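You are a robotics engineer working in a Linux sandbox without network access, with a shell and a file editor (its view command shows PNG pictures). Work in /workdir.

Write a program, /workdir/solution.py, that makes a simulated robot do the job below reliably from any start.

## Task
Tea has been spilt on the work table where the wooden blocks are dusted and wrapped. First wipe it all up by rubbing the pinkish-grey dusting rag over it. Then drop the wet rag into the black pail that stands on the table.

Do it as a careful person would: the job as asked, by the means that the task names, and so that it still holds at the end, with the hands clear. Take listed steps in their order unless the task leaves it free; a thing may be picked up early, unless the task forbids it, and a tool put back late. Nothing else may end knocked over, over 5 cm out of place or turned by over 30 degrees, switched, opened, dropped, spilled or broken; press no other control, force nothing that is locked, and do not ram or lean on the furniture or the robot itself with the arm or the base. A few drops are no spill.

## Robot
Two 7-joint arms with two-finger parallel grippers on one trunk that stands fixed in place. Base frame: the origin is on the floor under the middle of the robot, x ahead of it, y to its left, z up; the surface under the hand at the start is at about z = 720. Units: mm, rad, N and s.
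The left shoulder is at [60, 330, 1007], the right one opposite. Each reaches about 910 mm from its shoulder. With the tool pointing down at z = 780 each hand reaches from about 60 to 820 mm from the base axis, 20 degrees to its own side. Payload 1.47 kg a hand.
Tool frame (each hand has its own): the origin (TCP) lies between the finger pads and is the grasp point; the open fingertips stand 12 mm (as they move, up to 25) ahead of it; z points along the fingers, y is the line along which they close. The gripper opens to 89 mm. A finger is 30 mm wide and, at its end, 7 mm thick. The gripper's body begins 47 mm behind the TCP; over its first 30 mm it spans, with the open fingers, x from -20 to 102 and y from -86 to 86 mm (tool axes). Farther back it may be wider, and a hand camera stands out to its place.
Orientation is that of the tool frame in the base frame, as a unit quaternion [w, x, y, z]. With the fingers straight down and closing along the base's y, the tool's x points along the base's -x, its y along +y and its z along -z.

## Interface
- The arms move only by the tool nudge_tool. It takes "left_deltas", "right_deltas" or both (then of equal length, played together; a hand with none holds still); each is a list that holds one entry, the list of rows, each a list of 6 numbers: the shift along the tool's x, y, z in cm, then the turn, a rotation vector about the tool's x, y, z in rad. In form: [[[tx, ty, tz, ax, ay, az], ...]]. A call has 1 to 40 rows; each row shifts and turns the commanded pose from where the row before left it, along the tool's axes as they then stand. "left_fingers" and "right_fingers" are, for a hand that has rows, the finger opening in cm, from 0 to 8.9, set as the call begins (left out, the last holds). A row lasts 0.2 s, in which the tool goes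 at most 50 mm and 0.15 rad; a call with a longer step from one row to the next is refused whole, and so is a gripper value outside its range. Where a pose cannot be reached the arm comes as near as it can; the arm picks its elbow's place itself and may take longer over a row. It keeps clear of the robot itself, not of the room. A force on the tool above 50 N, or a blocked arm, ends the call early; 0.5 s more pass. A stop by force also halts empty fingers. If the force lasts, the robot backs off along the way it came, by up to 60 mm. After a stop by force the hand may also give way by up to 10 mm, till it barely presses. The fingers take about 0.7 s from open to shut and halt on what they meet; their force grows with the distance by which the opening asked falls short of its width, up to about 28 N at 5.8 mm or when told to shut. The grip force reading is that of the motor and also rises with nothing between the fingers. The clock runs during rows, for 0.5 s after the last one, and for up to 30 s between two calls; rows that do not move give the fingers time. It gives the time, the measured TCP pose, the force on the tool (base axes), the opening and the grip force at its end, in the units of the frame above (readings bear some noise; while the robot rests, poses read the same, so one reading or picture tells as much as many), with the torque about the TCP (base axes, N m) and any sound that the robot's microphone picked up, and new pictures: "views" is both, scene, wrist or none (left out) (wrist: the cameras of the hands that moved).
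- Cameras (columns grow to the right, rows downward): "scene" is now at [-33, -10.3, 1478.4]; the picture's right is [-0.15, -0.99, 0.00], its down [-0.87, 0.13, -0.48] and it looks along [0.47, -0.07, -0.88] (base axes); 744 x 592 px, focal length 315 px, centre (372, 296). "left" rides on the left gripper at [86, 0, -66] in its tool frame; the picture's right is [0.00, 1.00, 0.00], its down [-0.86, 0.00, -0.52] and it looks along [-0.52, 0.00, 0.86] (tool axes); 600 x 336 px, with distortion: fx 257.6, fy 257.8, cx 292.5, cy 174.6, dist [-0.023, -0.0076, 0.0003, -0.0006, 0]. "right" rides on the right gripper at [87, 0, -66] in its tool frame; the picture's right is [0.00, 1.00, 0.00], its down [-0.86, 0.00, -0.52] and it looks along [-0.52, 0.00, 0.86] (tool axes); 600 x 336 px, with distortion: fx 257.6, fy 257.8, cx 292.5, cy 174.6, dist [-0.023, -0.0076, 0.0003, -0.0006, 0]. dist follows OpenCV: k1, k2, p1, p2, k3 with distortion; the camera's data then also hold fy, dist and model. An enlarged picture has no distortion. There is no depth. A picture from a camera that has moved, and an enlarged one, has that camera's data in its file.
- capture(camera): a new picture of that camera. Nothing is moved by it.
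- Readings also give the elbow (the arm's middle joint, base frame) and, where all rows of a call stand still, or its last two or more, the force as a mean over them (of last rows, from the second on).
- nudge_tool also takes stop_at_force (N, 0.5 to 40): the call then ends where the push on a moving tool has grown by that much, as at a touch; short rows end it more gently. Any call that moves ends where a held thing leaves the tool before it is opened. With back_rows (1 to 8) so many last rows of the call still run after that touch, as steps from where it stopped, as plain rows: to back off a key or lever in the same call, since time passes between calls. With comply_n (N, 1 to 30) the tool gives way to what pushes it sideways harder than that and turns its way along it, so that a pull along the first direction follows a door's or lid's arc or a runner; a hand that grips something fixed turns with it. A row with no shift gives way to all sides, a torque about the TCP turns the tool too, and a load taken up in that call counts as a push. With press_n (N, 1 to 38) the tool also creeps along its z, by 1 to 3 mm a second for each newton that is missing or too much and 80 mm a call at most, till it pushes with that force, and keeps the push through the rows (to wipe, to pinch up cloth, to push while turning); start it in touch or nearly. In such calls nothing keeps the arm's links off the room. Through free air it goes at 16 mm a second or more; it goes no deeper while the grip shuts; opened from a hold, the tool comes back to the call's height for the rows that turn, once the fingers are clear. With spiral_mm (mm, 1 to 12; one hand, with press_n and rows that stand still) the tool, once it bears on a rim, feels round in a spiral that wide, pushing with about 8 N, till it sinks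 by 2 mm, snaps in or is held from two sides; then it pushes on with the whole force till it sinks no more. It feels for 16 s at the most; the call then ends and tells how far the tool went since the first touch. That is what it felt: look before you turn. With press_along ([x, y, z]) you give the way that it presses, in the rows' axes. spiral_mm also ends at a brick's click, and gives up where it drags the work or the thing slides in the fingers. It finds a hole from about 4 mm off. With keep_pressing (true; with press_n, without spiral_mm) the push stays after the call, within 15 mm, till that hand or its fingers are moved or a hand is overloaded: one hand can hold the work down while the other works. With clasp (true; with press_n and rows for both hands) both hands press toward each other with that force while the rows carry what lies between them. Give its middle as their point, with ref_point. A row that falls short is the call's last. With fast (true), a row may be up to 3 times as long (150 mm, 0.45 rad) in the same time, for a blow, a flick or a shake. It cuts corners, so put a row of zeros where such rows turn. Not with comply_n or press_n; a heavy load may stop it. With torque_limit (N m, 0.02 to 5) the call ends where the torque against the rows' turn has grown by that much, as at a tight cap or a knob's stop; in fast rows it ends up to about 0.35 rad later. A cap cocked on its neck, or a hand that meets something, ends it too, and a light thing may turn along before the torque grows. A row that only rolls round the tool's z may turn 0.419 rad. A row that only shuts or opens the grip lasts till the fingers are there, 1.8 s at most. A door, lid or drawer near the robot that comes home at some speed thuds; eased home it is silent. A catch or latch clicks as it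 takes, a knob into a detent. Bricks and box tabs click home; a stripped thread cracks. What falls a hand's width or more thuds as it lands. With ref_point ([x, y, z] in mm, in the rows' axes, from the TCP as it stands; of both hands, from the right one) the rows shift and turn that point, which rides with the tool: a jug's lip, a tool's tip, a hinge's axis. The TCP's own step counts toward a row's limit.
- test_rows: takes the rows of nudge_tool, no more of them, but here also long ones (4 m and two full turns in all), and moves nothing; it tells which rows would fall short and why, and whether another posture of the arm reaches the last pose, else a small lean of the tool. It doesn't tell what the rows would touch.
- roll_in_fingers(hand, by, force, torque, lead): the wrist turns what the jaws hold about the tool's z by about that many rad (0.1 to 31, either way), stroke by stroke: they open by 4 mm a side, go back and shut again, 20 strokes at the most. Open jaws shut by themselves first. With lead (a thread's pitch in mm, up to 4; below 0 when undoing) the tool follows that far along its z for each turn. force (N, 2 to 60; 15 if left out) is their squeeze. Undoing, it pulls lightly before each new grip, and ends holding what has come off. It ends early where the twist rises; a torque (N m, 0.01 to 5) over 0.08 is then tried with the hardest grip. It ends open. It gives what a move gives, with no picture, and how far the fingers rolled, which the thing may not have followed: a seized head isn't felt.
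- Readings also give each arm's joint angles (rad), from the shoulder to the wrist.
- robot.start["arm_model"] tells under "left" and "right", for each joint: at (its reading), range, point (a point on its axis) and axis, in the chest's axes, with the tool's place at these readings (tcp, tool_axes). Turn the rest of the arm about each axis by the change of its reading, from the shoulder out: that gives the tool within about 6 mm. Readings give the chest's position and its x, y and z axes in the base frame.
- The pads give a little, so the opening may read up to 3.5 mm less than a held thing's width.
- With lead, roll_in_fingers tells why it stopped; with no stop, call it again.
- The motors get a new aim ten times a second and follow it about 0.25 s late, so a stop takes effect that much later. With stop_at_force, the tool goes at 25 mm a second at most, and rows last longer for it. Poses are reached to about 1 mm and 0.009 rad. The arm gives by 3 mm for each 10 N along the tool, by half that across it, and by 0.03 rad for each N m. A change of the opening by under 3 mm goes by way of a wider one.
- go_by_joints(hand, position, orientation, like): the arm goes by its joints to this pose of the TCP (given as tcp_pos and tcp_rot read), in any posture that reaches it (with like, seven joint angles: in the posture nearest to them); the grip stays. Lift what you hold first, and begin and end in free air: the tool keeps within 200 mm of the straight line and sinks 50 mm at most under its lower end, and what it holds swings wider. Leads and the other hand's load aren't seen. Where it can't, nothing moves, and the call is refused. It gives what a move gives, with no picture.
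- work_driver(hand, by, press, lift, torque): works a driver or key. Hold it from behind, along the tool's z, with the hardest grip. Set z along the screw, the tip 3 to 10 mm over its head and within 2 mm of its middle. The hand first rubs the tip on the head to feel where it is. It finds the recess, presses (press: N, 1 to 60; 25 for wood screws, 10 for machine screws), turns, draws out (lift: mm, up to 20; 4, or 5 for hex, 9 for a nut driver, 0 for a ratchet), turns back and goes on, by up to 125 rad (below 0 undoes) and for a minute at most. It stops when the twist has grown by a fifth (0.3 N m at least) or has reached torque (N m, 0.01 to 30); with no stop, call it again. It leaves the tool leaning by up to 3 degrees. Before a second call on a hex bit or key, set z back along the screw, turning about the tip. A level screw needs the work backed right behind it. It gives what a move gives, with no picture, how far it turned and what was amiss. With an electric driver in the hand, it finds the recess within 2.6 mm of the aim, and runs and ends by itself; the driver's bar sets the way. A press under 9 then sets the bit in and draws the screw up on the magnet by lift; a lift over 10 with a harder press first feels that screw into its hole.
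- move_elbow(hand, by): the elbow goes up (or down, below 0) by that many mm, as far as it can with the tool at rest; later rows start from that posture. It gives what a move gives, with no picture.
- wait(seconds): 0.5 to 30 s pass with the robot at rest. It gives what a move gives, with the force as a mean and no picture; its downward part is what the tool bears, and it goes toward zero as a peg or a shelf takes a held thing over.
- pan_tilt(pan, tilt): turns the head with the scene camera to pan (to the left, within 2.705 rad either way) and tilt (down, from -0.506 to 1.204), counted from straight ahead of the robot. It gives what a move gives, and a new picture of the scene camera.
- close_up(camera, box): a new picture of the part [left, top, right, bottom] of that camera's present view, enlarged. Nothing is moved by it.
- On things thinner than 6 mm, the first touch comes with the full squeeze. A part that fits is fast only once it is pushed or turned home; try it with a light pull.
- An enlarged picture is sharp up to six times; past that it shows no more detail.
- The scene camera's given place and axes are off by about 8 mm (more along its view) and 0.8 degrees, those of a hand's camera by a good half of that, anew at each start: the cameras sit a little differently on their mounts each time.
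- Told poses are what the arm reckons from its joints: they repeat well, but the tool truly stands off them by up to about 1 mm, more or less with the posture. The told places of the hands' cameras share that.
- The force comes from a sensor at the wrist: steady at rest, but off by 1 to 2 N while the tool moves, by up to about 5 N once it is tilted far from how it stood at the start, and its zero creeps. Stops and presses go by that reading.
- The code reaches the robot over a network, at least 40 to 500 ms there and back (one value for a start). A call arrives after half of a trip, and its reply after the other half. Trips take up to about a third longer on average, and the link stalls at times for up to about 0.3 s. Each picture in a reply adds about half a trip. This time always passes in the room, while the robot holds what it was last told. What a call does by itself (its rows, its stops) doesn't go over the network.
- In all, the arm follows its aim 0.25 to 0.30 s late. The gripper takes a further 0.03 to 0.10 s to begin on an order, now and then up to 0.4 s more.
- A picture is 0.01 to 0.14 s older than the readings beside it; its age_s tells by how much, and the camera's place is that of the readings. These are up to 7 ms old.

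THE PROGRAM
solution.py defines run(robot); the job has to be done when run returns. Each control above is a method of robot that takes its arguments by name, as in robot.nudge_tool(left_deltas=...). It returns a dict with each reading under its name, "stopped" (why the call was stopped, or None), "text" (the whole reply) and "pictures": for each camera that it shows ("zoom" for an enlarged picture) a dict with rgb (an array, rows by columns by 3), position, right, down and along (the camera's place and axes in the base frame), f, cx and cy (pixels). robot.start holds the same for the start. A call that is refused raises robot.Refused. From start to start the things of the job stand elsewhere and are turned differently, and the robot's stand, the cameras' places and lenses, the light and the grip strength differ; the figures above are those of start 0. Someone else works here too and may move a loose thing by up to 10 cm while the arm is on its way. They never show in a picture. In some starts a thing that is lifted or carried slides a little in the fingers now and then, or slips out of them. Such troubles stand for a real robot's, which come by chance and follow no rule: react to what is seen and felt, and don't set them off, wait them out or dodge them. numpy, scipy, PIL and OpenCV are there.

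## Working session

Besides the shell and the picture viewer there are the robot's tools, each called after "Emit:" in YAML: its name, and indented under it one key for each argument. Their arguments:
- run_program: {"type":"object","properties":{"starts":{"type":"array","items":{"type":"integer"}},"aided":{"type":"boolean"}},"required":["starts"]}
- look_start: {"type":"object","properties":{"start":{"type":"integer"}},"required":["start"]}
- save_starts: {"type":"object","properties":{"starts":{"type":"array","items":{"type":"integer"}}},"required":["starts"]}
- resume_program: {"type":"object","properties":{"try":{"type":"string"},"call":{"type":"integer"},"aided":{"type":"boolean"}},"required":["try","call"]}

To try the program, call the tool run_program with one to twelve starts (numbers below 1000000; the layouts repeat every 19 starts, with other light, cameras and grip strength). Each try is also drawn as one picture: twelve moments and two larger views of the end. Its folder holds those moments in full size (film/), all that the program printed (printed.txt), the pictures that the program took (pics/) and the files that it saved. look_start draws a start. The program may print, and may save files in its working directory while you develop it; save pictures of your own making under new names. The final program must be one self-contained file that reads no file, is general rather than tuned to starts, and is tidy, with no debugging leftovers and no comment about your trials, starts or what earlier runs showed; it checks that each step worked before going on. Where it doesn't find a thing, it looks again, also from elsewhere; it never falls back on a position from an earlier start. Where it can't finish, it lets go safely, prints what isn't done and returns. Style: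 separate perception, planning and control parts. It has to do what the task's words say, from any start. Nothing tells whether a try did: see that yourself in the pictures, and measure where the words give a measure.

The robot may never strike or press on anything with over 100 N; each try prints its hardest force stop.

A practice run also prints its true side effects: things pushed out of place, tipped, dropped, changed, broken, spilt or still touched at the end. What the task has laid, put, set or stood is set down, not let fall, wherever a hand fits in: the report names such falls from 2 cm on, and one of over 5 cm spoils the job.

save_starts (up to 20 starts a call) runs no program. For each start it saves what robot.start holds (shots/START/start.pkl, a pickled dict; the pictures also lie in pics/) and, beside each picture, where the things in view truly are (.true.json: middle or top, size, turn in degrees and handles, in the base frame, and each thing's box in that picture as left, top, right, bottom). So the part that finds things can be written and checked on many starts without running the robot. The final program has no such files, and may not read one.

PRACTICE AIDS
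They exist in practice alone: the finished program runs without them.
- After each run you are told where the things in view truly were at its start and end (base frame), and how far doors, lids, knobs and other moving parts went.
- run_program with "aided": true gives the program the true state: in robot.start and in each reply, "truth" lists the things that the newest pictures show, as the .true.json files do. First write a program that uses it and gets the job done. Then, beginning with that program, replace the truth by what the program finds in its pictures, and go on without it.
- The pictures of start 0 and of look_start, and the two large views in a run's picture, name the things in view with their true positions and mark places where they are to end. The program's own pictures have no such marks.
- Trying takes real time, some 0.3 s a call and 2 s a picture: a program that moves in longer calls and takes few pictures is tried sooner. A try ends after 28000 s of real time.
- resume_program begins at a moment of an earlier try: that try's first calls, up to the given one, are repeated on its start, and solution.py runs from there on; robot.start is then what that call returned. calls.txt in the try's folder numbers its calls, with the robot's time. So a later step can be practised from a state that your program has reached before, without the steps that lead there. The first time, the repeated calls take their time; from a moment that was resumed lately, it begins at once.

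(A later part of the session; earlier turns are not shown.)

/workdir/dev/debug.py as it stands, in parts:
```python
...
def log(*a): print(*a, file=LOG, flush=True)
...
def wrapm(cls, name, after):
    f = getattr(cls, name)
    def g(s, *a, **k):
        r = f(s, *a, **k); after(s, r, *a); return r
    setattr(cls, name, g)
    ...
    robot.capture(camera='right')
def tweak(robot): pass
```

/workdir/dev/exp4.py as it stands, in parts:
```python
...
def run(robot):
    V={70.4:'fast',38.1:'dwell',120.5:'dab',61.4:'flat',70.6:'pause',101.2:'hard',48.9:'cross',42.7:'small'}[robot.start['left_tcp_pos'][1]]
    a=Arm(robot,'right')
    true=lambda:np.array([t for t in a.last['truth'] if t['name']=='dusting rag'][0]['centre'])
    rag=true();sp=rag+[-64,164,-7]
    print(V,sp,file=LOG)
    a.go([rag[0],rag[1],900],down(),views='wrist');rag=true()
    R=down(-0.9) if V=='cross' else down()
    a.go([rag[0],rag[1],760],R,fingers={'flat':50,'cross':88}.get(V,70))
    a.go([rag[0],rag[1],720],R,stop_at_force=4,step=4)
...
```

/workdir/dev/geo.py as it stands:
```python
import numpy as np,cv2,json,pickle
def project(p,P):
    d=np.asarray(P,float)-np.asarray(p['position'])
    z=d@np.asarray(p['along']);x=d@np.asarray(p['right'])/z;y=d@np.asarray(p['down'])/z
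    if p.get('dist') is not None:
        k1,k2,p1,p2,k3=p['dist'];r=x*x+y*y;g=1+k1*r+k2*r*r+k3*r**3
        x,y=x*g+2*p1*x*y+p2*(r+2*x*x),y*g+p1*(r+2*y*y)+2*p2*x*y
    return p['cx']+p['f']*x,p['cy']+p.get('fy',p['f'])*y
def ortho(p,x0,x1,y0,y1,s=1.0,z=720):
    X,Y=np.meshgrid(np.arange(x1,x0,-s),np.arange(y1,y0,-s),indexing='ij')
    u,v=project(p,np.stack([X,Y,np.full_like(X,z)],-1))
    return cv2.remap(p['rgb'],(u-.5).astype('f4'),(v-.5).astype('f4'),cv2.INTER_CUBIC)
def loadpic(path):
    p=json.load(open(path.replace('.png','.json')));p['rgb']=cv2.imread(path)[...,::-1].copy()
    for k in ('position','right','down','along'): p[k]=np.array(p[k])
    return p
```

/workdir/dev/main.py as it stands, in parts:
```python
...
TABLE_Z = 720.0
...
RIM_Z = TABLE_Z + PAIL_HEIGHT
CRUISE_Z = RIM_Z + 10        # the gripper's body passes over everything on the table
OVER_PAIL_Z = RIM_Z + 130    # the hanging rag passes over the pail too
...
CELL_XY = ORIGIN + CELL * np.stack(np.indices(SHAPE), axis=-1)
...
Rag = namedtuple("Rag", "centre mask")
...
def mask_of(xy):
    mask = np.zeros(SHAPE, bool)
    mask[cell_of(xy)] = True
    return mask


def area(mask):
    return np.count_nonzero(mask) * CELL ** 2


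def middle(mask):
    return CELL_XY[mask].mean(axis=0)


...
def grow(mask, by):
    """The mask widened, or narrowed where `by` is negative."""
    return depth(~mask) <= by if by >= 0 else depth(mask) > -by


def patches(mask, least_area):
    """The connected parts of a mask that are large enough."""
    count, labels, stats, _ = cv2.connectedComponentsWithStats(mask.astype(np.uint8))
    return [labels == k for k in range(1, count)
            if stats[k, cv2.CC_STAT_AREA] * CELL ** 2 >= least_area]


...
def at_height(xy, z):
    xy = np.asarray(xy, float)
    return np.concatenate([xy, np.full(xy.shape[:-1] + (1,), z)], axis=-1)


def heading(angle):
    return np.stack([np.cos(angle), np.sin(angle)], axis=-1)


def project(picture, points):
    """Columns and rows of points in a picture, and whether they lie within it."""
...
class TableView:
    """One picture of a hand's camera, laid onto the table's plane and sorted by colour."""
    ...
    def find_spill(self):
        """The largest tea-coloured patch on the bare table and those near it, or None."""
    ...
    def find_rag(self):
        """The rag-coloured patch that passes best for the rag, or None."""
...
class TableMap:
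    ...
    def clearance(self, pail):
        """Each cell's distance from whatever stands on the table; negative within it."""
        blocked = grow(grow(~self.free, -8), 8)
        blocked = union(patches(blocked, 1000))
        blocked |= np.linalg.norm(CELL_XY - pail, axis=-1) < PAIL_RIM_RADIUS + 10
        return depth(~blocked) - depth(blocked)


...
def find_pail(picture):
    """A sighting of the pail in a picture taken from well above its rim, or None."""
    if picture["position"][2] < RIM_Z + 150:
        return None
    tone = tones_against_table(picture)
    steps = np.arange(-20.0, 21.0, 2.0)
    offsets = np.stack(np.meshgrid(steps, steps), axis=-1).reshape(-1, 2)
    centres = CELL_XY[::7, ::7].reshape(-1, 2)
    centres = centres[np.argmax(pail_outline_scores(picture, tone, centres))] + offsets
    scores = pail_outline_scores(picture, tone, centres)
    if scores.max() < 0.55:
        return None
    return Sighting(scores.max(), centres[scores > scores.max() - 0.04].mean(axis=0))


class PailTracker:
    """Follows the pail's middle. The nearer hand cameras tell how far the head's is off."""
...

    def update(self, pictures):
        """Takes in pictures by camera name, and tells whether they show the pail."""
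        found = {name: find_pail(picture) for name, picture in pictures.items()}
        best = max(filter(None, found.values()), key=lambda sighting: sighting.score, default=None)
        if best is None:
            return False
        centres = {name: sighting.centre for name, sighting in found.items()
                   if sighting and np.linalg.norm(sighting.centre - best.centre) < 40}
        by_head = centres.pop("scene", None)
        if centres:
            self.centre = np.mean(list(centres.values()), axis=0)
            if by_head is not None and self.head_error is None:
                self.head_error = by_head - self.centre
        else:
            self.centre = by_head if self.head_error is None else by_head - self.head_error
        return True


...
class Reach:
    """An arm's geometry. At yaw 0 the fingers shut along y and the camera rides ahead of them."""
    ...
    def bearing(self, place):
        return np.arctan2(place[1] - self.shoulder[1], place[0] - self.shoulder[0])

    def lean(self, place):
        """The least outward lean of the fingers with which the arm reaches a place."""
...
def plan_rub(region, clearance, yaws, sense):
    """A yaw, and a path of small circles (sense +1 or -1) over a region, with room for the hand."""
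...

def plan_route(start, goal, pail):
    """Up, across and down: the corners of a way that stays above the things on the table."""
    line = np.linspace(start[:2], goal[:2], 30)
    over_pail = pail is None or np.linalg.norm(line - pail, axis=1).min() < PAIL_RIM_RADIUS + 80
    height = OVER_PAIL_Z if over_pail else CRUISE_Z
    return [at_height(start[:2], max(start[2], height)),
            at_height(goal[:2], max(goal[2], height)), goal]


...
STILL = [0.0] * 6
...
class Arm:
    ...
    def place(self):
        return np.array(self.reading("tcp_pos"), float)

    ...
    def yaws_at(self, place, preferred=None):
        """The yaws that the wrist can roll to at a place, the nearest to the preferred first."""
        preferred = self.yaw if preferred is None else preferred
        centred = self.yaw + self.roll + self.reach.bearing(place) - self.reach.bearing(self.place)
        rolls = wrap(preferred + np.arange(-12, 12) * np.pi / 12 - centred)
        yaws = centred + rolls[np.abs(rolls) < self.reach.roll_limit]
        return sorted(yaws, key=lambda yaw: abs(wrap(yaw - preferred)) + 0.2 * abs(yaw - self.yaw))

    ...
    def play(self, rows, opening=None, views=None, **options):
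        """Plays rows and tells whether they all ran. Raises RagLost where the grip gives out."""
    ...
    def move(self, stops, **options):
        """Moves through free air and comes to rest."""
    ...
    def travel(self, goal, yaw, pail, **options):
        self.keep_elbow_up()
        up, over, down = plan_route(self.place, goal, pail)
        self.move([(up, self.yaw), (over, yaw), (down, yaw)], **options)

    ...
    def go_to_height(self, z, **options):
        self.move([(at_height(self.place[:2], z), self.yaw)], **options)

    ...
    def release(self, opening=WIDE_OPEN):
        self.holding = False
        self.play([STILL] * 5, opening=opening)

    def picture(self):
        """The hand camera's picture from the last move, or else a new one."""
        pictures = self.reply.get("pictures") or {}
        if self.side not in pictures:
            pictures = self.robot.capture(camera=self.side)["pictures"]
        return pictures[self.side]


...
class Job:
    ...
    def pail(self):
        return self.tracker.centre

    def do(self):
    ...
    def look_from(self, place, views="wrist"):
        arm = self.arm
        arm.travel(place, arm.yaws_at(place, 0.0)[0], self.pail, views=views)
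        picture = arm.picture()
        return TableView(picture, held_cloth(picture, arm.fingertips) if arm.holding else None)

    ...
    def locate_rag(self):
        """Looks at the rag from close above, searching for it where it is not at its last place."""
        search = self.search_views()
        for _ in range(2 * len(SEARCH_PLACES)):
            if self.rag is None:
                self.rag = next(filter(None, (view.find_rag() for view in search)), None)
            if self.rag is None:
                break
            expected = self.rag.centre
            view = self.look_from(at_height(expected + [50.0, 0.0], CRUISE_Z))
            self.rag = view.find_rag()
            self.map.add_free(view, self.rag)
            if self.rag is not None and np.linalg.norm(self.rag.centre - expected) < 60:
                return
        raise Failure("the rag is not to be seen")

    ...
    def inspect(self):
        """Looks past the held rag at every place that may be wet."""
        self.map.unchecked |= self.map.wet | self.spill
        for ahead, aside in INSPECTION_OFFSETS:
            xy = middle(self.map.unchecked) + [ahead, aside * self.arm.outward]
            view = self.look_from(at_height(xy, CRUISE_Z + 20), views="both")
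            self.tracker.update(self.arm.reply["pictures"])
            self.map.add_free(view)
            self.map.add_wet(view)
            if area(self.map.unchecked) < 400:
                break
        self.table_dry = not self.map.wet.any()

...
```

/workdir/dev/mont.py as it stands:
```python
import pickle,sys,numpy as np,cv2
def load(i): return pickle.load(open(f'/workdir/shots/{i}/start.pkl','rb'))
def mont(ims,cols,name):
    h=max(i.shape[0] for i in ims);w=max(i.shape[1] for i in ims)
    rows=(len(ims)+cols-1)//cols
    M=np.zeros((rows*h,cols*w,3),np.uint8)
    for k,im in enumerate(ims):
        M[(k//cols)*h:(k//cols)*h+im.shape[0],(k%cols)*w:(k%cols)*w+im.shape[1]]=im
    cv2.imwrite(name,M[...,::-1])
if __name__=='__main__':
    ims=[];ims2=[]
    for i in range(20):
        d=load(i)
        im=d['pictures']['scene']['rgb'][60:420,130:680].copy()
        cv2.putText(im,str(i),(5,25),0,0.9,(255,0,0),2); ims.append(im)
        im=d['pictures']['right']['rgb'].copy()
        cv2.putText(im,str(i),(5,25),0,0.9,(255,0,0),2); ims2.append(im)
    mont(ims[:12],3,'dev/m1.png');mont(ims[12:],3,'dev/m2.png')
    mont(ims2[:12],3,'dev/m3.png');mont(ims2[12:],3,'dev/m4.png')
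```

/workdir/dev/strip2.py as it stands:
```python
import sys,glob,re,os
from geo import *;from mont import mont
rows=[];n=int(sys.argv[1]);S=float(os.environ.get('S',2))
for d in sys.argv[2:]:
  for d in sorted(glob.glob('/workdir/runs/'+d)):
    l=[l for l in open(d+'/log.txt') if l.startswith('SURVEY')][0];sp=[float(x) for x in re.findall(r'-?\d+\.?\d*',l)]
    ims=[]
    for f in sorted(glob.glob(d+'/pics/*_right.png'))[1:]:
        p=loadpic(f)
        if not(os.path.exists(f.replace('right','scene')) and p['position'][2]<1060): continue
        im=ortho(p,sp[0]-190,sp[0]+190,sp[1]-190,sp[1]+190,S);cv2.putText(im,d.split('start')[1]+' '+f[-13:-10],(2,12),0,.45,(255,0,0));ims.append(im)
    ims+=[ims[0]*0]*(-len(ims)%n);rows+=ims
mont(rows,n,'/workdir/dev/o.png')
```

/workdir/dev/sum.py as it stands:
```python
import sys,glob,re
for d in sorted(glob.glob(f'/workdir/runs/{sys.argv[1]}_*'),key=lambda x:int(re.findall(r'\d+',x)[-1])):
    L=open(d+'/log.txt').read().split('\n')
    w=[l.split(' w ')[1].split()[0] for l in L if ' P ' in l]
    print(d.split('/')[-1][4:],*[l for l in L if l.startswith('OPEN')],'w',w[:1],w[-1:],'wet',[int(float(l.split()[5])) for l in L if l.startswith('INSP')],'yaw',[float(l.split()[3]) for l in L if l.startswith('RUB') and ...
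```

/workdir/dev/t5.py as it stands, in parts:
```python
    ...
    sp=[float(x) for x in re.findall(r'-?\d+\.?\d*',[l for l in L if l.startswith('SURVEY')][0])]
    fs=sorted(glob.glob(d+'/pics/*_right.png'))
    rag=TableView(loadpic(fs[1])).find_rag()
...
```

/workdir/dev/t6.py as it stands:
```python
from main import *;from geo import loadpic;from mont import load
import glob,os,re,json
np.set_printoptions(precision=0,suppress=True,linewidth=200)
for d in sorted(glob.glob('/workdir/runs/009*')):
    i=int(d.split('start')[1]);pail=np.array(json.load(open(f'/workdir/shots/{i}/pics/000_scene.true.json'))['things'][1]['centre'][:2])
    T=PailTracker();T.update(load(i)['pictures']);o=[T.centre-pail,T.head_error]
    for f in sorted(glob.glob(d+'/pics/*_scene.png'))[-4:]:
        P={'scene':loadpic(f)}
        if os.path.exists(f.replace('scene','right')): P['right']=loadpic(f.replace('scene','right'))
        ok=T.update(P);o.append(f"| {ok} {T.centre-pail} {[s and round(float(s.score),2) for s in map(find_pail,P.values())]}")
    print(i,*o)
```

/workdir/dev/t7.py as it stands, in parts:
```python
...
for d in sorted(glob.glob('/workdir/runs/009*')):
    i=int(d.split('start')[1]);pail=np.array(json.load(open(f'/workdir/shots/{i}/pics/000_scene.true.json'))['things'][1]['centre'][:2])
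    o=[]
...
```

View /workdir/dev/o.png

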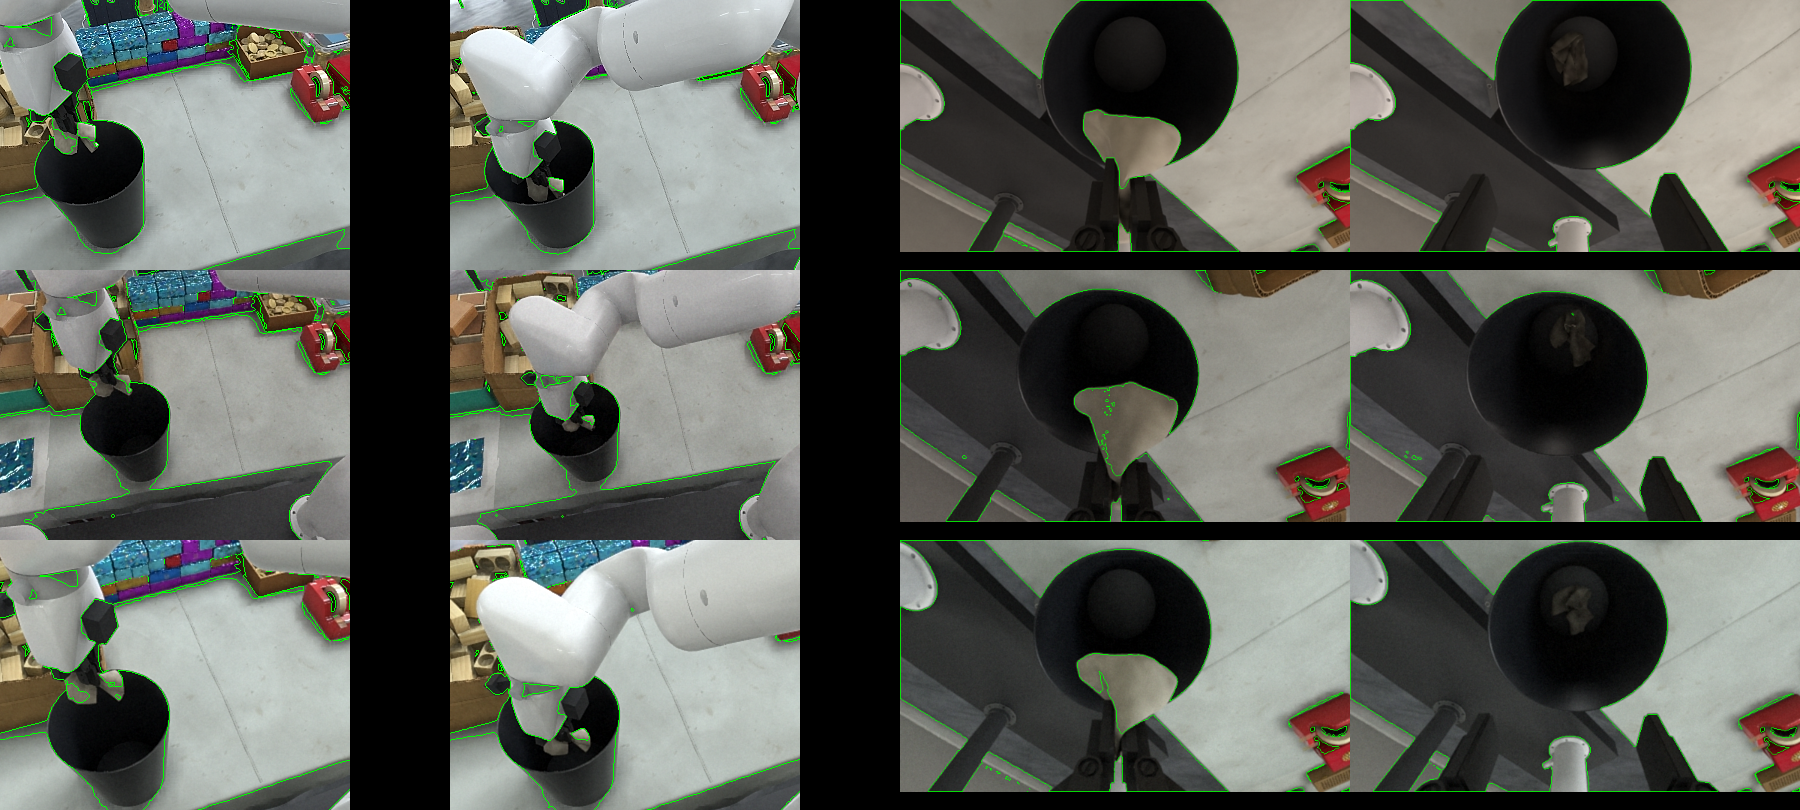

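```bash
cd /workdir/dev && python - <<'EOF'
s=open('main.py').read()
def rep(a,b,n=1):
    global s
    assert s.count(a)==n,(s.count(a),a)
    s=s.replace(a,b)
rep('''    """A sighting of the pail in a picture taken from well above its rim, or None."""
    if picture["position"][2] < RIM_Z + 150:
        return None
    tone''','''    """The place at which a pail best fits a picture taken from well above its rim."""
    tone''')
rep('''    if scores.max() < 0.55:
        return None
''','')
rep('''    def update(self, pictures):
        """Takes in pictures by camera name, and tells whether they show the pail."""
        found = {name: find_pail(picture) for name, picture in pictures.items()}
        best = max(filter(None, found.values()), key=lambda sighting: sighting.score, default=None)
        if best is None:
            return False
        centres = {name: sighting.centre for name, sighting in found.items()
                   if sighting and np.linalg.norm(sighting.centre - best.centre) < 40}
''','''    def believes(self, sighting):
        """Near the pail's last place, less of its outline will do."""
        near = self.centre is not None and np.linalg.norm(sighting.centre - self.centre) < 140
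        return sighting.score > (0.44 if near else 0.55)

    def update(self, pictures):
        """Takes in pictures by camera name, and tells whether they show the pail."""
        found = {name: find_pail(picture) for name, picture in pictures.items()
                 if picture["position"][2] > RIM_Z + 150}
        found = {name: sighting for name, sighting in found.items() if self.believes(sighting)}
        if not found:
            return False
        best = max(found.values(), key=lambda sighting: sighting.score)
        centres = {name: sighting.centre for name, sighting in found.items()
                   if np.linalg.norm(sighting.centre - best.centre) < 40}
''')
open('main.py','w').write(s)
EOF
cat > mk_tw2.py <<'EOF'
import sys
from mont import load
plan=dict(a.split('=') for a in sys.argv[1:])
key={tuple(load(int(i))['left_tcp_pos']):v for i,v in plan.items()}
open('tw2.py','w').write('PLAN='+repr({tuple(float(x) for x in k):v for k,v in key.items()})+'''
def tweak(robot):
    k=min(PLAN,key=lambda k:np.linalg.norm(np.array(k)-robot.start['left_tcp_pos']));S=PLAN[k].split('+');log('OPEN',S)
    done=set()
    def once(n):
        if n in S and n not in done: done.add(n);log('STAGE',n);return True
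    def slip(arm,lift=0):
        h=arm.holding;arm.holding=False
        arm.play([STILL]*4,opening=45.)
        if lift: arm.move([(arm.place+[0,0,lift],arm.yaw),(arm.place+[0,-70,lift],arm.yaw)])
        arm.play([STILL]*4,opening=0.);arm.holding=h
    def before(cls,name,fn):
        f=getattr(cls,name)
        def g(s,*a,**k): fn(s,*a);return f(s,*a,**k)
        setattr(cls,name,g)
    def put(j,d):
        a=j.arm;xy=j.rag.centre+d;yaw=plan_rub(grow(mask_of(xy),5),j.map.clearance(j.pail),a.yaws_at(xy),1)[0]
        a.travel(at_height(xy,840),yaw,j.pail);a.release(40.);a.play([STILL]*3,opening=0.);a.travel(at_height(j.rag.centre,950),0,j.pail);a.holding=True
    def ins(j):
        a=j.arm
        if j.passes==0:
            if once('right'): put(j,[0,-100])
            if once('far'): put(j,[100,0])
            if once('corner'): put(j,[70,-70])
            if once('intea'): put(j,[-36,93])
            if once('near'): put(j,[-70,-70])
        if j.passes==1 and once('overtea'): a.go_to_height(850);slip(a)
    before(Job,'inspect',ins)
    def ro(j,*x):
        if j.passes==0 and once('dry'): slip(j.arm)
        if j.passes==3 and once('soaked'): slip(j.arm)
    before(Job,'rub_over',ro)
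    n=[0]
    def rb(a,r,*x):
        n[0]+=1
        if n[0]==1 and once('inrub1') or n[0]==2 and once('inrub2'): slip(a,30);a.play([STILL])
    wrapm(Arm,'rub',rb)
    def hv(j):
        a=j.arm
        if once('halfway'): a.travel(at_height((a.place[:2]*.55+j.pail*.45),OVER_PAIL_Z),a.yaw,j.pail);slip(a)
        if once('beside'):
            d=a.place[:2]-j.pail;a.travel(at_height(j.pail+d/np.linalg.norm(d)*150,OVER_PAIL_Z),a.yaw,j.pail);slip(a)
        if once('overpail'): a.travel(at_height(j.pail+[20,-30],OVER_PAIL_Z),a.yaw,j.pail);slip(a)
        if once('pailoff'): j.tracker.centre=j.pail+[60,-80]
    before(Job,'hover_over_pail',hv)
    def tr(j,*x):
        if once('ragoff'): j.rag=Rag(j.rag.centre+[-50,-30],mask_of(CELL_XY[j.rag.mask]+[-50,-30]))
    before(Job,'touch_rag',tr)
    def lr(j):
        if once('norag'): j.rag=None
        if once('ragfar'): j.rag=Rag(j.rag.centre+[-100,0],j.rag.mask)
    before(Job,'locate_rag',lr)
''')
EOF
python mk_tw2.py 27=dry+pailoff 28=overtea 29=inrub1 30=inrub2+norag 31=soaked+ragoff 32=halfway+ragfar 33=far 34=right+overpail 35=corner 36=intea 37=beside 38=near && cd .. && cat dev/main.py dev/debug.py dev/tw2.py > solution.py && python -c "import solution" && rm -f log.txt; cd dev; python t6.py | cut -c1-150 | head -3
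```

```text
13 [5. 0.] [-1. 13.] | True [5. 1.] [0.77, 0.21] | True [4. 1.] [0.67, 0.4] | True [2. 2.] [0.6] | True [-2. -3.] [0.73, 0.62]
14 [-0.  4.] [-17.   2.] | True [0. 3.] [0.83, 0.18] | True [1. 4.] [0.72, 0.44] | True [-3.  5.] [0.62] | True [ 9. -7.] [0.81, 0.5]
19 [-0. -3.] [ 3. 17.] | True [-0. -5.] [0.7, 0.29] | True [ 0. -2.] [0.64, 0.6] | True [-12.  -3.] [0.55] | True [ 1. -3.] [0.69, 0.62]
```

Emit:
run_program:
  starts: [27,28,29,30,31,32,33,34,35,36,37,38]

```text
start 27: the program ran to its end; ended at 312 s after 68 calls; force stops 0; side effects: none; picture: runs/010_start27/film.png
truly, at the start (base frame, mm): dusting rag middle [674.0, -294.0, 727.0], its own corners [[644.0, -341.0, 730.0], [621.0, -330.0, 722.0], [664.0, -273.0, 731.0], [651.0, -249.0, 721.0]], 32% lying open; black pail middle [332.0, 179.0, 830.0], turned 84.0 degrees
truly, at the end (base frame, mm): dusting rag middle [319.0, 176.0, 733.0], its own corners [[329.0, 149.0, 747.0], [317.0, 125.0, 724.0], [330.0, 211.0, 725.0], [320.0, 223.0, 726.0]], 24% lying open; black pail middle [332.0, 179.0, 830.0], turned 84.0 degrees; tape strip middle [536.0, -586.0, 786.0], turned -91.0 degrees; tape strip middle [536.0, -535.0, 786.0], turned -91.0 degrees
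truly, parts that move: tape roll turns from 0 (shut) to 360 (open) degrees: 0 at the start, 0 to 0 on the way, 0 at the end; near storage box clip turns from 0 (shut) to 70 (open) degrees: 0 at the start, 0 to 0 on the way, 0 at the end
The rag slipped in the fingers.
Done: the tea is wiped up and the rag is in the pail.

start 28: the program ran to its end; ended at 288 s after 63 calls; force stops 0; side effects: none; picture: runs/010_start28/film.png
truly, at the start (base frame, mm): dusting rag middle [674.0, -344.0, 727.0], its own corners [[644.0, -391.0, 730.0], [621.0, -381.0, 722.0], [664.0, -323.0, 731.0], [651.0, -299.0, 721.0]], 32% lying open; black pail middle [343.0, 9.0, 830.0], turned -6.0 degrees
truly, at the end (base frame, mm): dusting rag middle [335.0, 13.0, 733.0], its own corners [[364.0, -35.0, 725.0], [343.0, -17.0, 727.0], [325.0, -10.0, 736.0], [308.0, -22.0, 725.0]], 22% lying open; black pail middle [343.0, 9.0, 830.0], turned -6.0 degrees; tape strip middle [536.0, -585.0, 786.0], turned -91.0 degrees; tape strip middle [535.0, -636.0, 786.0], turned -91.0 degrees
truly, parts that move: tape roll turns from 0 (shut) to 360 (open) degrees: 0 at the start, 0 to 0 on the way, 0 at the end
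The rag slipped in the fingers.
Done: the tea is wiped up and the rag is in the pail.

start 29: the program ran to its end; ended at 291 s after 64 calls; force stops 0; side effects: none; picture: runs/010_start29/film.png
truly, at the start (base frame, mm): dusting rag middle [674.0, -344.0, 727.0], its own corners [[644.0, -391.0, 730.0], [621.0, -381.0, 722.0], [664.0, -323.0, 731.0], [651.0, -299.0, 721.0]], 32% lying open; black pail middle [325.0, 37.0, 830.0], turned 154.0 degrees; wooden holder block middle [584.0, 35.0, 741.0], turned 0.0 degrees; wooden holder block middle [675.0, 45.0, 770.0], turned -174.0 degrees
truly, at the end (base frame, mm): dusting rag middle [331.0, 66.0, 735.0], its own corners [[341.0, 26.0, 731.0], [316.0, 17.0, 728.0], [314.0, 99.0, 747.0], [290.0, 49.0, 734.0]], 24% lying open; black pail middle [325.0, 37.0, 830.0], turned 154.0 degrees; tape strip middle [535.0, -636.0, 786.0], turned -91.0 degrees
truly, parts that move: tape roll turns from 0 (shut) to 360 (open) degrees: 0 at the start, 0 to 0 on the way, 0 at the end
The rag slipped in the fingers.
Done: the tea is wiped up and the rag is in the pail.

start 30: the program ran to its end; ended at 288 s after 65 calls; force stops 0; side effects: none; picture: runs/010_start30/film.png
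truly, at the start (base frame, mm): dusting rag middle [674.0, -294.0, 727.0], its own corners [[644.0, -341.0, 730.0], [621.0, -331.0, 722.0], [664.0, -273.0, 731.0], [651.0, -249.0, 721.0]], 32% lying open; black pail middle [345.0, 88.0, 830.0], turned -107.0 degrees
truly, at the end (base frame, mm): dusting rag middle [348.0, 92.0, 733.0], its own corners [[365.0, 38.0, 724.0], [333.0, 58.0, 724.0], [341.0, 80.0, 743.0], [313.0, 87.0, 725.0]], 23% lying open; black pail middle [345.0, 88.0, 830.0], turned -107.0 degrees; tape strip middle [535.0, -586.0, 786.0], turned -91.0 degrees; tape strip middle [536.0, -535.0, 786.0], turned -91.0 degrees
truly, parts that move: tape roll turns from 0 (shut) to 360 (open) degrees: 0 at the start, 0 to 0 on the way, 0 at the end
The rag slipped in the fingers.
Done: the tea is wiped up and the rag is in the pail.

start 31: the program ran to its end; ended at 299 s after 68 calls; force stops 0; side effects: none; picture: runs/010_start31/film.png
truly, at the start (base frame, mm): dusting rag middle [724.0, -294.0, 727.0], its own corners [[694.0, -341.0, 730.0], [671.0, -331.0, 722.0], [714.0, -273.0, 731.0], [701.0, -249.0, 721.0]], 32% lying open; black pail middle [415.0, 159.0, 830.0], turned -100.0 degrees
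truly, at the end (base frame, mm): dusting rag middle [404.0, 158.0, 732.0], its own corners [[439.0, 167.0, 724.0], [428.0, 175.0, 725.0], [366.0, 156.0, 724.0], [357.0, 187.0, 730.0]], 23% lying open; black pail middle [415.0, 159.0, 830.0], turned -100.0 degrees
truly, parts that move: tape roll turns from 0 (shut) to 360 (open) degrees: 0 at the start, 0 to 0 on the way, 0 at the end; near storage box clip turns from 0 (shut) to 70 (open) degrees: 0 at the start, 0 to 0 on the way, 0 at the end
The rag slipped in the fingers.
Done: the tea is wiped up and the rag is in the pail.

start 32: the program ran to its end; ended at 316 s after 66 calls; force stops 0; side effects: none; picture: runs/010_start32/film.png
truly, at the start (base frame, mm): dusting rag middle [674.0, -344.0, 727.0], its own corners [[644.0, -391.0, 730.0], [621.0, -380.0, 722.0], [664.0, -323.0, 731.0], [651.0, -299.0, 721.0]], 32% lying open; black pail middle [351.0, -112.0, 830.0], turned -129.0 degrees
truly, at the end (base frame, mm): dusting rag middle [350.0, -111.0, 734.0], its own corners [[346.0, -149.0, 729.0], [325.0, -147.0, 724.0], [348.0, -89.0, 725.0], [327.0, -89.0, 737.0]], 24% lying open; black pail middle [351.0, -112.0, 830.0], turned -129.0 degrees; tape strip middle [536.0, -585.0, 786.0], turned -91.0 degrees; tape strip middle [536.0, -636.0, 786.0], turned -91.0 degrees
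truly, parts that move: tape roll turns from 0 (shut) to 360 (open) degrees: 0 at the start, 0 to 0 on the way, 0 at the end; near storage box clip turns from 0 (shut) to 70 (open) degrees: 0 at the start, 0 to 0 on the way, 0 at the end
The rag slipped in the fingers.
Done: the tea is wiped up and the rag is in the pail.

start 33: the program ran to its end; ended at 393 s after 84 calls; force stops 0; side effects: none; picture: runs/010_start33/film.png
truly, at the start (base frame, mm): dusting rag middle [724.0, -294.0, 727.0], its own corners [[694.0, -341.0, 730.0], [671.0, -331.0, 722.0], [714.0, -273.0, 731.0], [701.0, -249.0, 721.0]], 32% lying open; black pail middle [443.0, 55.0, 830.0], turned -2.0 degrees
truly, at the end (base frame, mm): dusting rag middle [441.0, 58.0, 733.0], its own corners [[411.0, 34.0, 767.0], [408.0, 46.0, 728.0], [443.0, 79.0, 744.0], [437.0, 105.0, 724.0]], 23% lying open; black pail middle [443.0, 55.0, 830.0], turned -2.0 degrees
truly, parts that move: tape roll turns from 0 (shut) to 360 (open) degrees: 0 at the start, 0 to 0 on the way, 0 at the end; near storage box clip turns from 0 (shut) to 70 (open) degrees: 0 at the start, 0 to 0 on the way, 0 at the end
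The rag slipped in the fingers.
Done: the tea is wiped up and the rag is in the pail.

start 34: the program ran to its end; ended at 285 s after 63 calls; force stops 0; side effects: none; picture: runs/010_start34/film.png
truly, at the start (base frame, mm): dusting rag middle [674.0, -294.0, 727.0], its own corners [[644.0, -341.0, 730.0], [621.0, -331.0, 722.0], [664.0, -273.0, 731.0], [651.0, -249.0, 721.0]], 32% lying open; black pail middle [357.0, 108.0, 830.0], turned 17.0 degrees
truly, at the end (base frame, mm): dusting rag middle [387.0, 90.0, 732.0], its own corners [[417.0, 122.0, 731.0], [389.0, 104.0, 737.0], [365.0, 118.0, 737.0], [327.0, 95.0, 733.0]], 24% lying open; black pail middle [357.0, 108.0, 830.0], turned 17.0 degrees; tape strip middle [535.0, -586.0, 786.0], turned -91.0 degrees; tape strip middle [536.0, -535.0, 786.0], turned -91.0 degrees
truly, parts that move: tape roll turns from 0 (shut) to 360 (open) degrees: 0 at the start, 0 to 0 on the way, 0 at the end; near storage box clip turns from 0 (shut) to 70 (open) degrees: 0 at the start, 0 to 0 on the way, 0 at the end
The rag slipped in the fingers.
The rag slipped in the fingers.
Done: the tea is wiped up and the rag is in the pail.

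start 35: the program ran to its end; ended at 302 s after 65 calls; force stops 0; side effects: none; picture: runs/010_start35/film.png
truly, at the start (base frame, mm): dusting rag middle [724.0, -344.0, 727.0], its own corners [[694.0, -391.0, 730.0], [671.0, -381.0, 722.0], [714.0, -323.0, 731.0], [701.0, -299.0, 721.0]], 32% lying open; black pail middle [370.0, -121.0, 830.0], turned -43.0 degrees; tape strip middle [586.0, -585.0, 786.0], turned -91.0 degrees
truly, at the end (base frame, mm): dusting rag middle [376.0, -110.0, 735.0], its own corners [[372.0, -160.0, 742.0], [374.0, -141.0, 726.0], [352.0, -108.0, 732.0], [338.0, -88.0, 729.0]], 21% lying open; black pail middle [370.0, -121.0, 830.0], turned -43.0 degrees
truly, parts that move: tape roll turns from 0 (shut) to 360 (open) degrees: 0 at the start, 0 to 0 on the way, 0 at the end; near storage box clip turns from 0 (shut) to 70 (open) degrees: 0 at the start, 0 to 0 on the way, 0 at the end
The rag slipped in the fingers.
Done: the tea is wiped up and the rag is in the pail.

start 36: the program ran to its end; ended at 295 s after 64 calls; force stops 0; side effects: none; picture: runs/010_start36/film.png
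truly, at the start (base frame, mm): dusting rag middle [674.0, -294.0, 727.0], its own corners [[644.0, -341.0, 730.0], [621.0, -331.0, 722.0], [664.0, -273.0, 731.0], [651.0, -249.0, 721.0]], 32% lying open; black pail middle [319.0, 35.0, 830.0], turned 172.0 degrees
truly, at the end (base frame, mm): dusting rag middle [338.0, 56.0, 733.0], its own corners [[326.0, 3.0, 727.0], [311.0, 5.0, 724.0], [348.0, 51.0, 746.0], [303.0, 56.0, 730.0]], 24% lying open; black pail middle [319.0, 35.0, 830.0], turned 172.0 degrees; tape strip middle [535.0, -586.0, 786.0], turned -91.0 degrees; tape strip middle [536.0, -535.0, 786.0], turned -91.0 degrees
truly, parts that move: tape roll turns from 0 (shut) to 360 (open) degrees: 0 at the start, 0 to 0 on the way, 0 at the end; near storage box clip turns from 0 (shut) to 70 (open) degrees: 0 at the start, 0 to 0 on the way, 0 at the end
The rag slipped in the fingers.
Done: the tea is wiped up and the rag is in the pail.

start 37: the program ran to its end; ended at 288 s after 65 calls; force stops 0; side effects: none; picture: runs/010_start37/film.png
truly, at the start (base frame, mm): dusting rag middle [674.0, -244.0, 727.0], its own corners [[644.0, -291.0, 730.0], [621.0, -281.0, 722.0], [664.0, -223.0, 731.0], [651.0, -199.0, 721.0]], 32% lying open; black pail middle [352.0, 99.0, 830.0], turned -86.0 degrees
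truly, at the end (base frame, mm): dusting rag middle [364.0, 105.0, 735.0], its own corners [[414.0, 92.0, 724.0], [394.0, 96.0, 726.0], [359.0, 86.0, 740.0], [325.0, 84.0, 724.0]], 23% lying open; black pail middle [352.0, 99.0, 830.0], turned -86.0 degrees; tape strip middle [535.0, -536.0, 786.0], turned -91.0 degrees; tape strip middle [536.0, -485.0, 786.0], turned -91.0 degrees
truly, parts that move: tape roll turns from 0 (shut) to 360 (open) degrees: 0 at the start, 0 to 0 on the way, 0 at the end; near storage box clip turns from 0 (shut) to 70 (open) degrees: 0 at the start, 0 to 0 on the way, 0 at the end; gift box lid turns from 0 (shut) to 100 (open) degrees: -0 at the start, -0 to -0 on the way, -0 at the end
The rag slipped in the fingers.
Done: the tea is wiped up and the rag is in the pail.

start 38: the program ran to its end; ended at 306 s after 68 calls; force stops 0; side effects: none; picture: runs/010_start38/film.png
truly, at the start (base frame, mm): dusting rag middle [674.0, -344.0, 727.0], its own corners [[644.0, -391.0, 730.0], [621.0, -381.0, 722.0], [664.0, -323.0, 731.0], [651.0, -299.0, 721.0]], 32% lying open; black pail middle [386.0, 66.0, 830.0], turned 176.0 degrees
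truly, at the end (base frame, mm): dusting rag middle [394.0, 68.0, 733.0], its own corners [[399.0, 14.0, 743.0], [371.0, 9.0, 735.0], [403.0, 82.0, 748.0], [360.0, 73.0, 733.0]], 25% lying open; black pail middle [386.0, 66.0, 830.0], turned 176.0 degrees; tape strip middle [536.0, -585.0, 786.0], turned -91.0 degrees; foil wrapping sheet middle [360.0, 650.0, 721.0], its own corners [[288.0, 745.0, 721.0], [275.0, 566.0, 720.0], [434.0, 555.0, 720.0], [445.0, 733.0, 721.0]], 100% lying open
truly, parts that move: tape roll turns from 0 (shut) to 360 (open) degrees: 0 at the start, 0 to 0 on the way, 0 at the end; near storage box clip turns from 0 (shut) to 70 (open) degrees: 0 at the start, 0 to 0 on the way, 0 at the end
The rag slipped in the fingers.
Done: the tea is wiped up and the rag is in the pail.
```

```bash
cd /workdir/dev && python sum.py 010; for i in 27 28 29 30 31 32 33 34 35 36 37 38; do echo "== $i: $(grep -hE '^(RAG|STAGE|STAYED)' ../runs/010_start$i/log.txt | tr '\n' ';' | tr -s ' ')"; done; grep -l move_elbow ../runs/010*/log.txt
cat > t8.py <<'EOF'
import sys
from main import *;from geo import loadpic;from mont import mont
import glob,os
ims=[]
for d in sorted(glob.glob(f'/workdir/runs/{sys.argv[1]}*')):
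    fs=[f for f in sorted(glob.glob(d+'/pics/*_right.png'))[2:] if not os.path.exists(f.replace('right','scene')) and 1000<loadpic(f)['position'][2]<1075]
    if not fs: continue
    f=fs[-1];p=loadpic(f);r=TableView(p).find_rag();im=p['rgb'].copy()
    if r:
        e=r.mask&~grow(r.mask,-2);c,ro,ins=project(p,at_height(CELL_XY[e],730));im[ro[ins].astype(int),c[ins].astype(int)]=(0,160,0)
    cv2.putText(im,d[-7:]+' '+f[-13:-10],(3,18),0,.6,(255,0,0));ims.append(im[:270,60:540])
mont(ims,3,'o.png')
EOF
python t8.py 010
```

```text
start27 OPEN ['dry', 'pailoff'] w ['6.5'] ['5.2'] wet [10188, 10208, 10520, 5528, 2976, 0, 0] yaw [] ['INPAIL 3264.0'] looks 2
start28 OPEN ['overtea'] w ['6.4'] ['6.4'] wet [10300, 10420, 5916, 2504, 0, 0] yaw [] ['INPAIL 3992.0'] looks 2
start29 OPEN ['inrub1'] w ['6.8'] ['6.8'] wet [10548, 9656, 3388, 580, 0, 0] yaw [] ['INPAIL 5016.0'] looks 2
start30 OPEN ['inrub2', 'norag'] w ['6.8'] ['6.8'] wet [10616, 13812, 4164, 248, 0, 0] yaw [] ['INPAIL 4776.0'] looks 2
start31 OPEN ['soaked', 'ragoff'] w ['5.6'] ['7.2'] wet [10412, 12392, 7748, 1360, 1524, 0, 0] yaw [] ['INPAIL 4316.0'] looks 3
start32 OPEN ['halfway', 'ragfar'] w ['4.3'] ['7.2'] wet [10644, 12672, 5324, 256, 0, 0, 0] yaw [] ['INPAIL 0.0', 'INPAIL 4592.0'] looks 2
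start33 OPEN ['far'] w ['6.5'] ['3.0'] wet [10272, 12268, 13768, 11776, 5044, 0, 0] yaw [] ['INPAIL 4156.0'] looks 2
start34 OPEN ['right', 'overpail'] w ['6.8'] ['5.7'] wet [10376, 13088, 9440, 924, 0, 0] yaw [] ['INPAIL 4776.0'] looks 2
start35 OPEN ['corner'] w ['6.0'] ['4.0'] wet [10132, 13332, 8256, 660, 0, 0] yaw [] ['INPAIL 4740.0'] looks 2
start36 OPEN ['intea'] w ['5.5'] ['4.4'] wet [14328, 8356, 3924, 2052, 0, 0] yaw [] ['INPAIL 5700.0'] looks 2
start37 OPEN ['beside'] w ['5.0'] ['6.8'] wet [10624, 12580, 5244, 536, 0, 0, 0] yaw [] ['INPAIL 0.0', 'INPAIL 5640.0'] looks 2
start38 OPEN ['near'] w ['4.3'] ['6.4'] wet [10956, 13592, 6612, 1088, 0, 0] yaw [] ['INPAIL 5188.0'] looks 2
== 27: RAG [ 671.9 -289.4] 7780.0;STAYED True 6848.0 7660.0;STAYED True 4840.0 5752.0;STAGE dry;RAG [ 683.8 -342.7] 9840.0;STAYED True 8360.0 9464.0;STAYED True 6048.0 7300.0;STAGE pailoff;
== 28: RAG [ 673.1 -348.8] 7896.0;STAYED True 7160.0 7812.0;STAYED True 5352.0 5752.0;STAGE overtea;RAG [ 608.1 -198. ] 5296.0;STAYED True 4984.0 5244.0;STAYED True 4100.0 4260.0;
== 29: RAG [ 673.9 -341. ] 8148.0;STAYED True 7360.0 8100.0;STAYED True 5464.0 6248.0;STAGE inrub1;RAG [ 608.7 -174.6] 6652.0;STAYED True 6292.0 6644.0;STAYED True 4424.0 5068.0;
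== 30: STAGE norag;RAG [ 673.1 -295.7] 8152.0;STAYED True 7420.0 8132.0;STAYED True 5444.0 6080.0;STAGE inrub2;RAG [ 608.1 -145.2] 5872.0;STAYED True 5432.0 5852.0;STAYED True 4036.0 4428.0;
== 31: RAG [ 723.3 -289.9] 7960.0;STAGE ragoff;STAYED False 2544.0 7820.0;RAG [ 723.1 -290.4] 7932.0;STAYED True 6980.0 7792.0;STAYED True 5028.0 5836.0;STAGE soaked;RAG [ 703.4 -319.4] 5812.0;STAYED True 5480.0 5804.0;STAYED True 3724.0 4044.0;
== 32: STAGE ragfar;RAG [ 671.8 -345.7] 8060.0;STAYED True 7292.0 8016.0;STAYED True 5484.0 5924.0;STAGE halfway;RAG [ 496.4 -221.8] 9464.0;STAYED True 8452.0 9116.0;STAYED True 5376.0 6268.0;
== 33: RAG [ 717.1 -295. ] 7732.0;STAYED True 6952.0 7732.0;STAYED True 5216.0 6004.0;STAGE far;RAG [ 831. -286.6] 7340.0;STAYED True 6220.0 7340.0;STAYED True 5536.0 6228.0;
== 34: RAG [ 670.2 -297. ] 7908.0;STAYED True 7140.0 7908.0;STAYED True 5588.0 6040.0;STAGE right;RAG [ 676. -394.6] 8024.0;STAYED True 7336.0 8020.0;STAYED True 6160.0 6560.0;STAGE overpail;
== 35: RAG [ 723.4 -345.8] 7728.0;STAYED True 6856.0 7628.0;STAYED True 4856.0 5636.0;STAGE corner;RAG [ 801.1 -394.4] 9400.0;STAYED True 6320.0 8940.0;STAYED True 5048.0 7832.0;
== 36: RAG [ 673.2 -295.5] 8600.0;STAYED True 7856.0 8600.0;STAYED True 5868.0 6592.0;STAGE intea;RAG [ 639.9 -206. ] 7652.0;STAYED True 7220.0 7652.0;STAYED True 5536.0 6040.0;
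== 37: RAG [ 672.4 -247.1] 8172.0;STAYED True 7544.0 8172.0;STAYED True 5956.0 6280.0;STAGE beside;RAG [456.2 -8.3] 6680.0;STAYED True 5776.0 6660.0;STAYED True 4260.0 4596.0;
== 38: RAG [ 665.2 -340.1] 8412.0;STAYED True 7896.0 8412.0;STAYED True 6236.0 6836.0;STAGE near;RAG [ 603.3 -415.7] 7968.0;STAYED True 7412.0 7968.0;STAYED True 5864.0 6520.0;
```

View /workdir/dev/o.png

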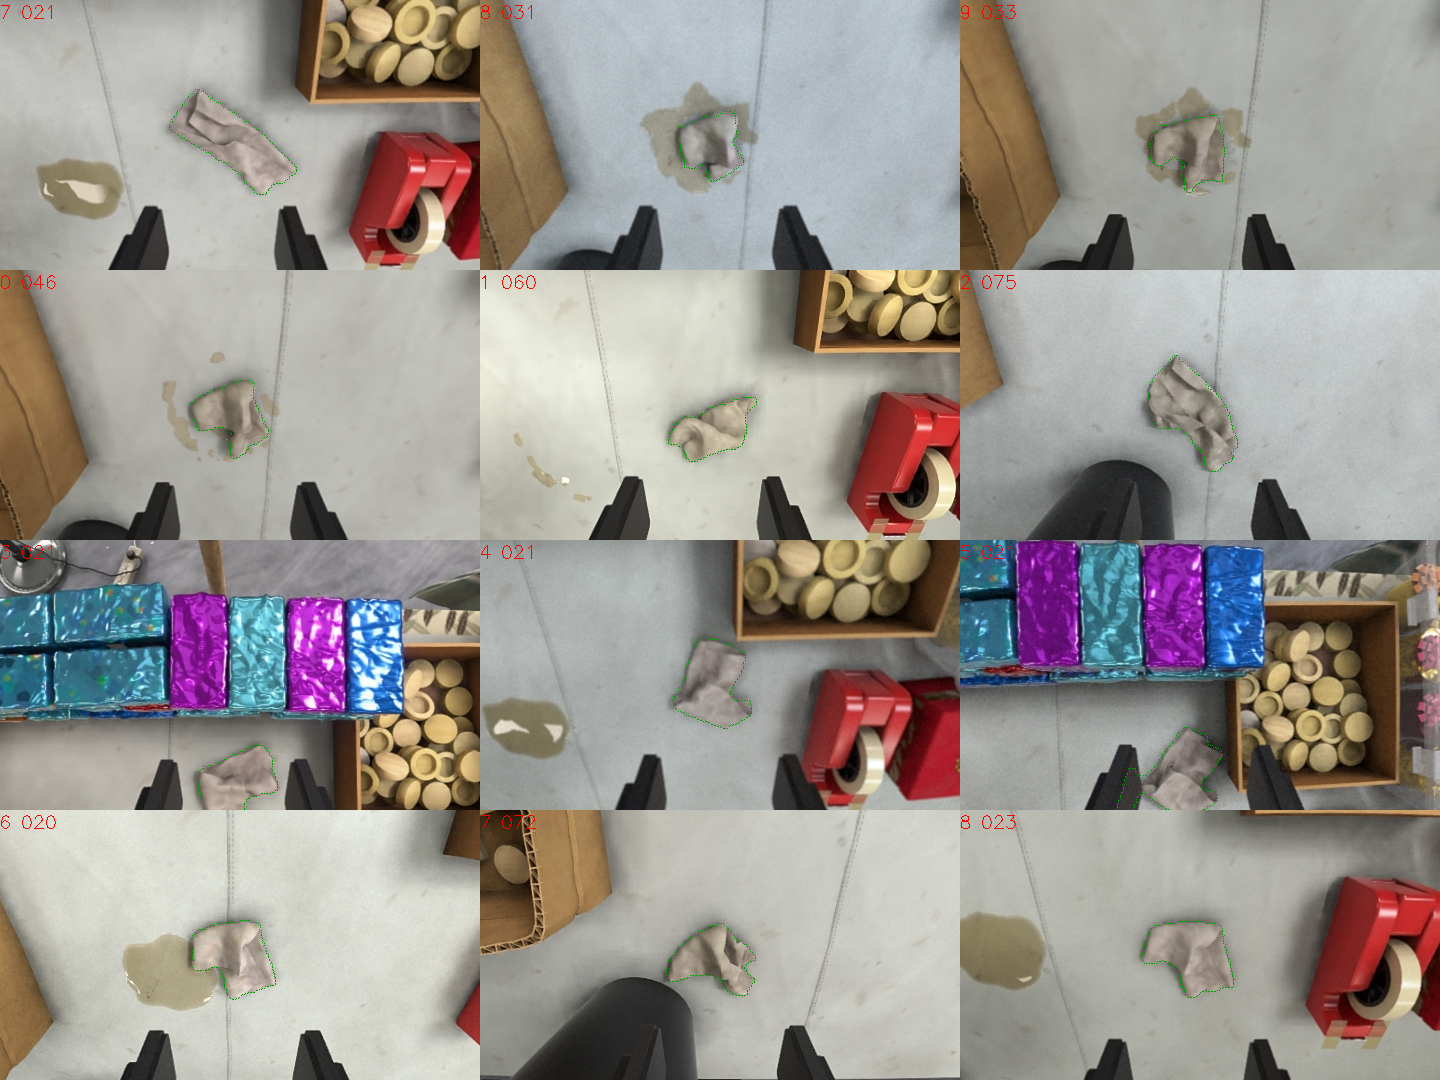

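```bash
cd /workdir/dev && cp main.py main_v3.py && python - <<'EOF'
s=open('main.py').read()
def rep(a,b,n=1):
    global s
    assert s.count(a)==n,(s.count(a),a)
    s=s.replace(a,b)
rep('''def plan_route(start, goal, pail):''','''def plan_look(xy, z, reach):
    """The place that gives an upright hand's view from xy: nearer where the hand must lean out."""
    places = at_height(xy - np.outer(np.arange(0.0, 200.0, 5.0), heading(reach.bearing(xy))), z)
    sweep = 1.4 * (z - TABLE_Z)    # how far a unit of lean carries the view along the table
    return min(places, key=lambda at: abs(sweep * reach.lean(at) - np.linalg.norm(at[:2] - xy)))


def plan_route(start, goal, pail):''')
rep('view = self.look_from(at_height(expected + [50.0, 0.0], CRUISE_Z))','view = self.look_from(plan_look(expected + [50.0, 0.0], CRUISE_Z, self.arm.reach))')
rep('view = self.look_from(at_height(xy, CRUISE_Z + 20), views="both")','view = self.look_from(plan_look(xy, CRUISE_Z + 20, self.arm.reach), views="both")')
open('main.py','w').write(s)
EOF
cat > t1.py <<'EOF'
import sys,time,json,pickle
from main import *
from mont import load,mont
np.set_printoptions(precision=0,suppress=True,linewidth=200)
import glob
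E={k:[] for k in ('scenescore','pail','pailhead','rag','spill')}
for i in sorted(int(x.split('/')[-1]) for x in glob.glob('/workdir/shots/*')):
    d=load(i);T=json.load(open(f'/workdir/shots/{i}/pics/000_scene.true.json'))['things']
    T={t['name']:t for t in T+json.load(open(f'/workdir/shots/{i}/pics/000_right.true.json'))['things']}
    rag=np.array(T['dusting rag']['centre'][:2]);pail=np.array(T['black pail']['centre'][:2])
    P=PailTracker()
    if not P.update(d['pictures']) or P.head_error is None or np.linalg.norm(P.centre-pail)>15: print(i,'pail',P.centre,pail,P.head_error)
    else: E['pail'].append(np.linalg.norm(P.centre-pail));E['pailhead'].append(np.linalg.norm(P.head_error))
    E['scenescore'].append(100*find_pail(d['pictures']['scene']).score)
    for c in ('right','left'):
        v=TableView(d['pictures'][c]);r=v.find_rag();s=v.find_spill()
        if r is None or np.linalg.norm(r.centre-rag)>28: print(i,c,'rag',r and (r.centre,area(r.mask)),rag)
        elif c=='right': E['rag'].append(np.linalg.norm(r.centre-rag))
        if s is None or np.linalg.norm(CELL_XY[s]-rag-[-64,164],axis=1).max()>95: print(i,c,'spill',s is not None and [(middle(q),area(q)) for q in patches(s,1)])
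        elif c=='right': E['spill'].append(area(s))
for k,v in E.items(): print(k,len(v),np.min(v).round(1),np.mean(v).round(1),np.max(v).round(1))
EOF
python - <<'EOF'
from main import *
from mont import load
r=Reach(load(0),'right')
for xy in ([724,-294],[774,-344],[881,-286],[851,-394],[500,0]):
    p=plan_look(np.array(xy,float),950,r);print(xy,p.round(),r.lean(p))
EOF
S=2.6 python strip2.py 10 '010_start*'
```

```text
[724, -294] [ 724. -294.  950.] 0.0
[774, -344] [ 754. -344.  950.] 0.07
[881, -286] [ 801. -290.  950.] 0.255
[851, -394] [ 786. -389.  950.] 0.2
[500, 0] [500.   0. 950.] 0.0
```

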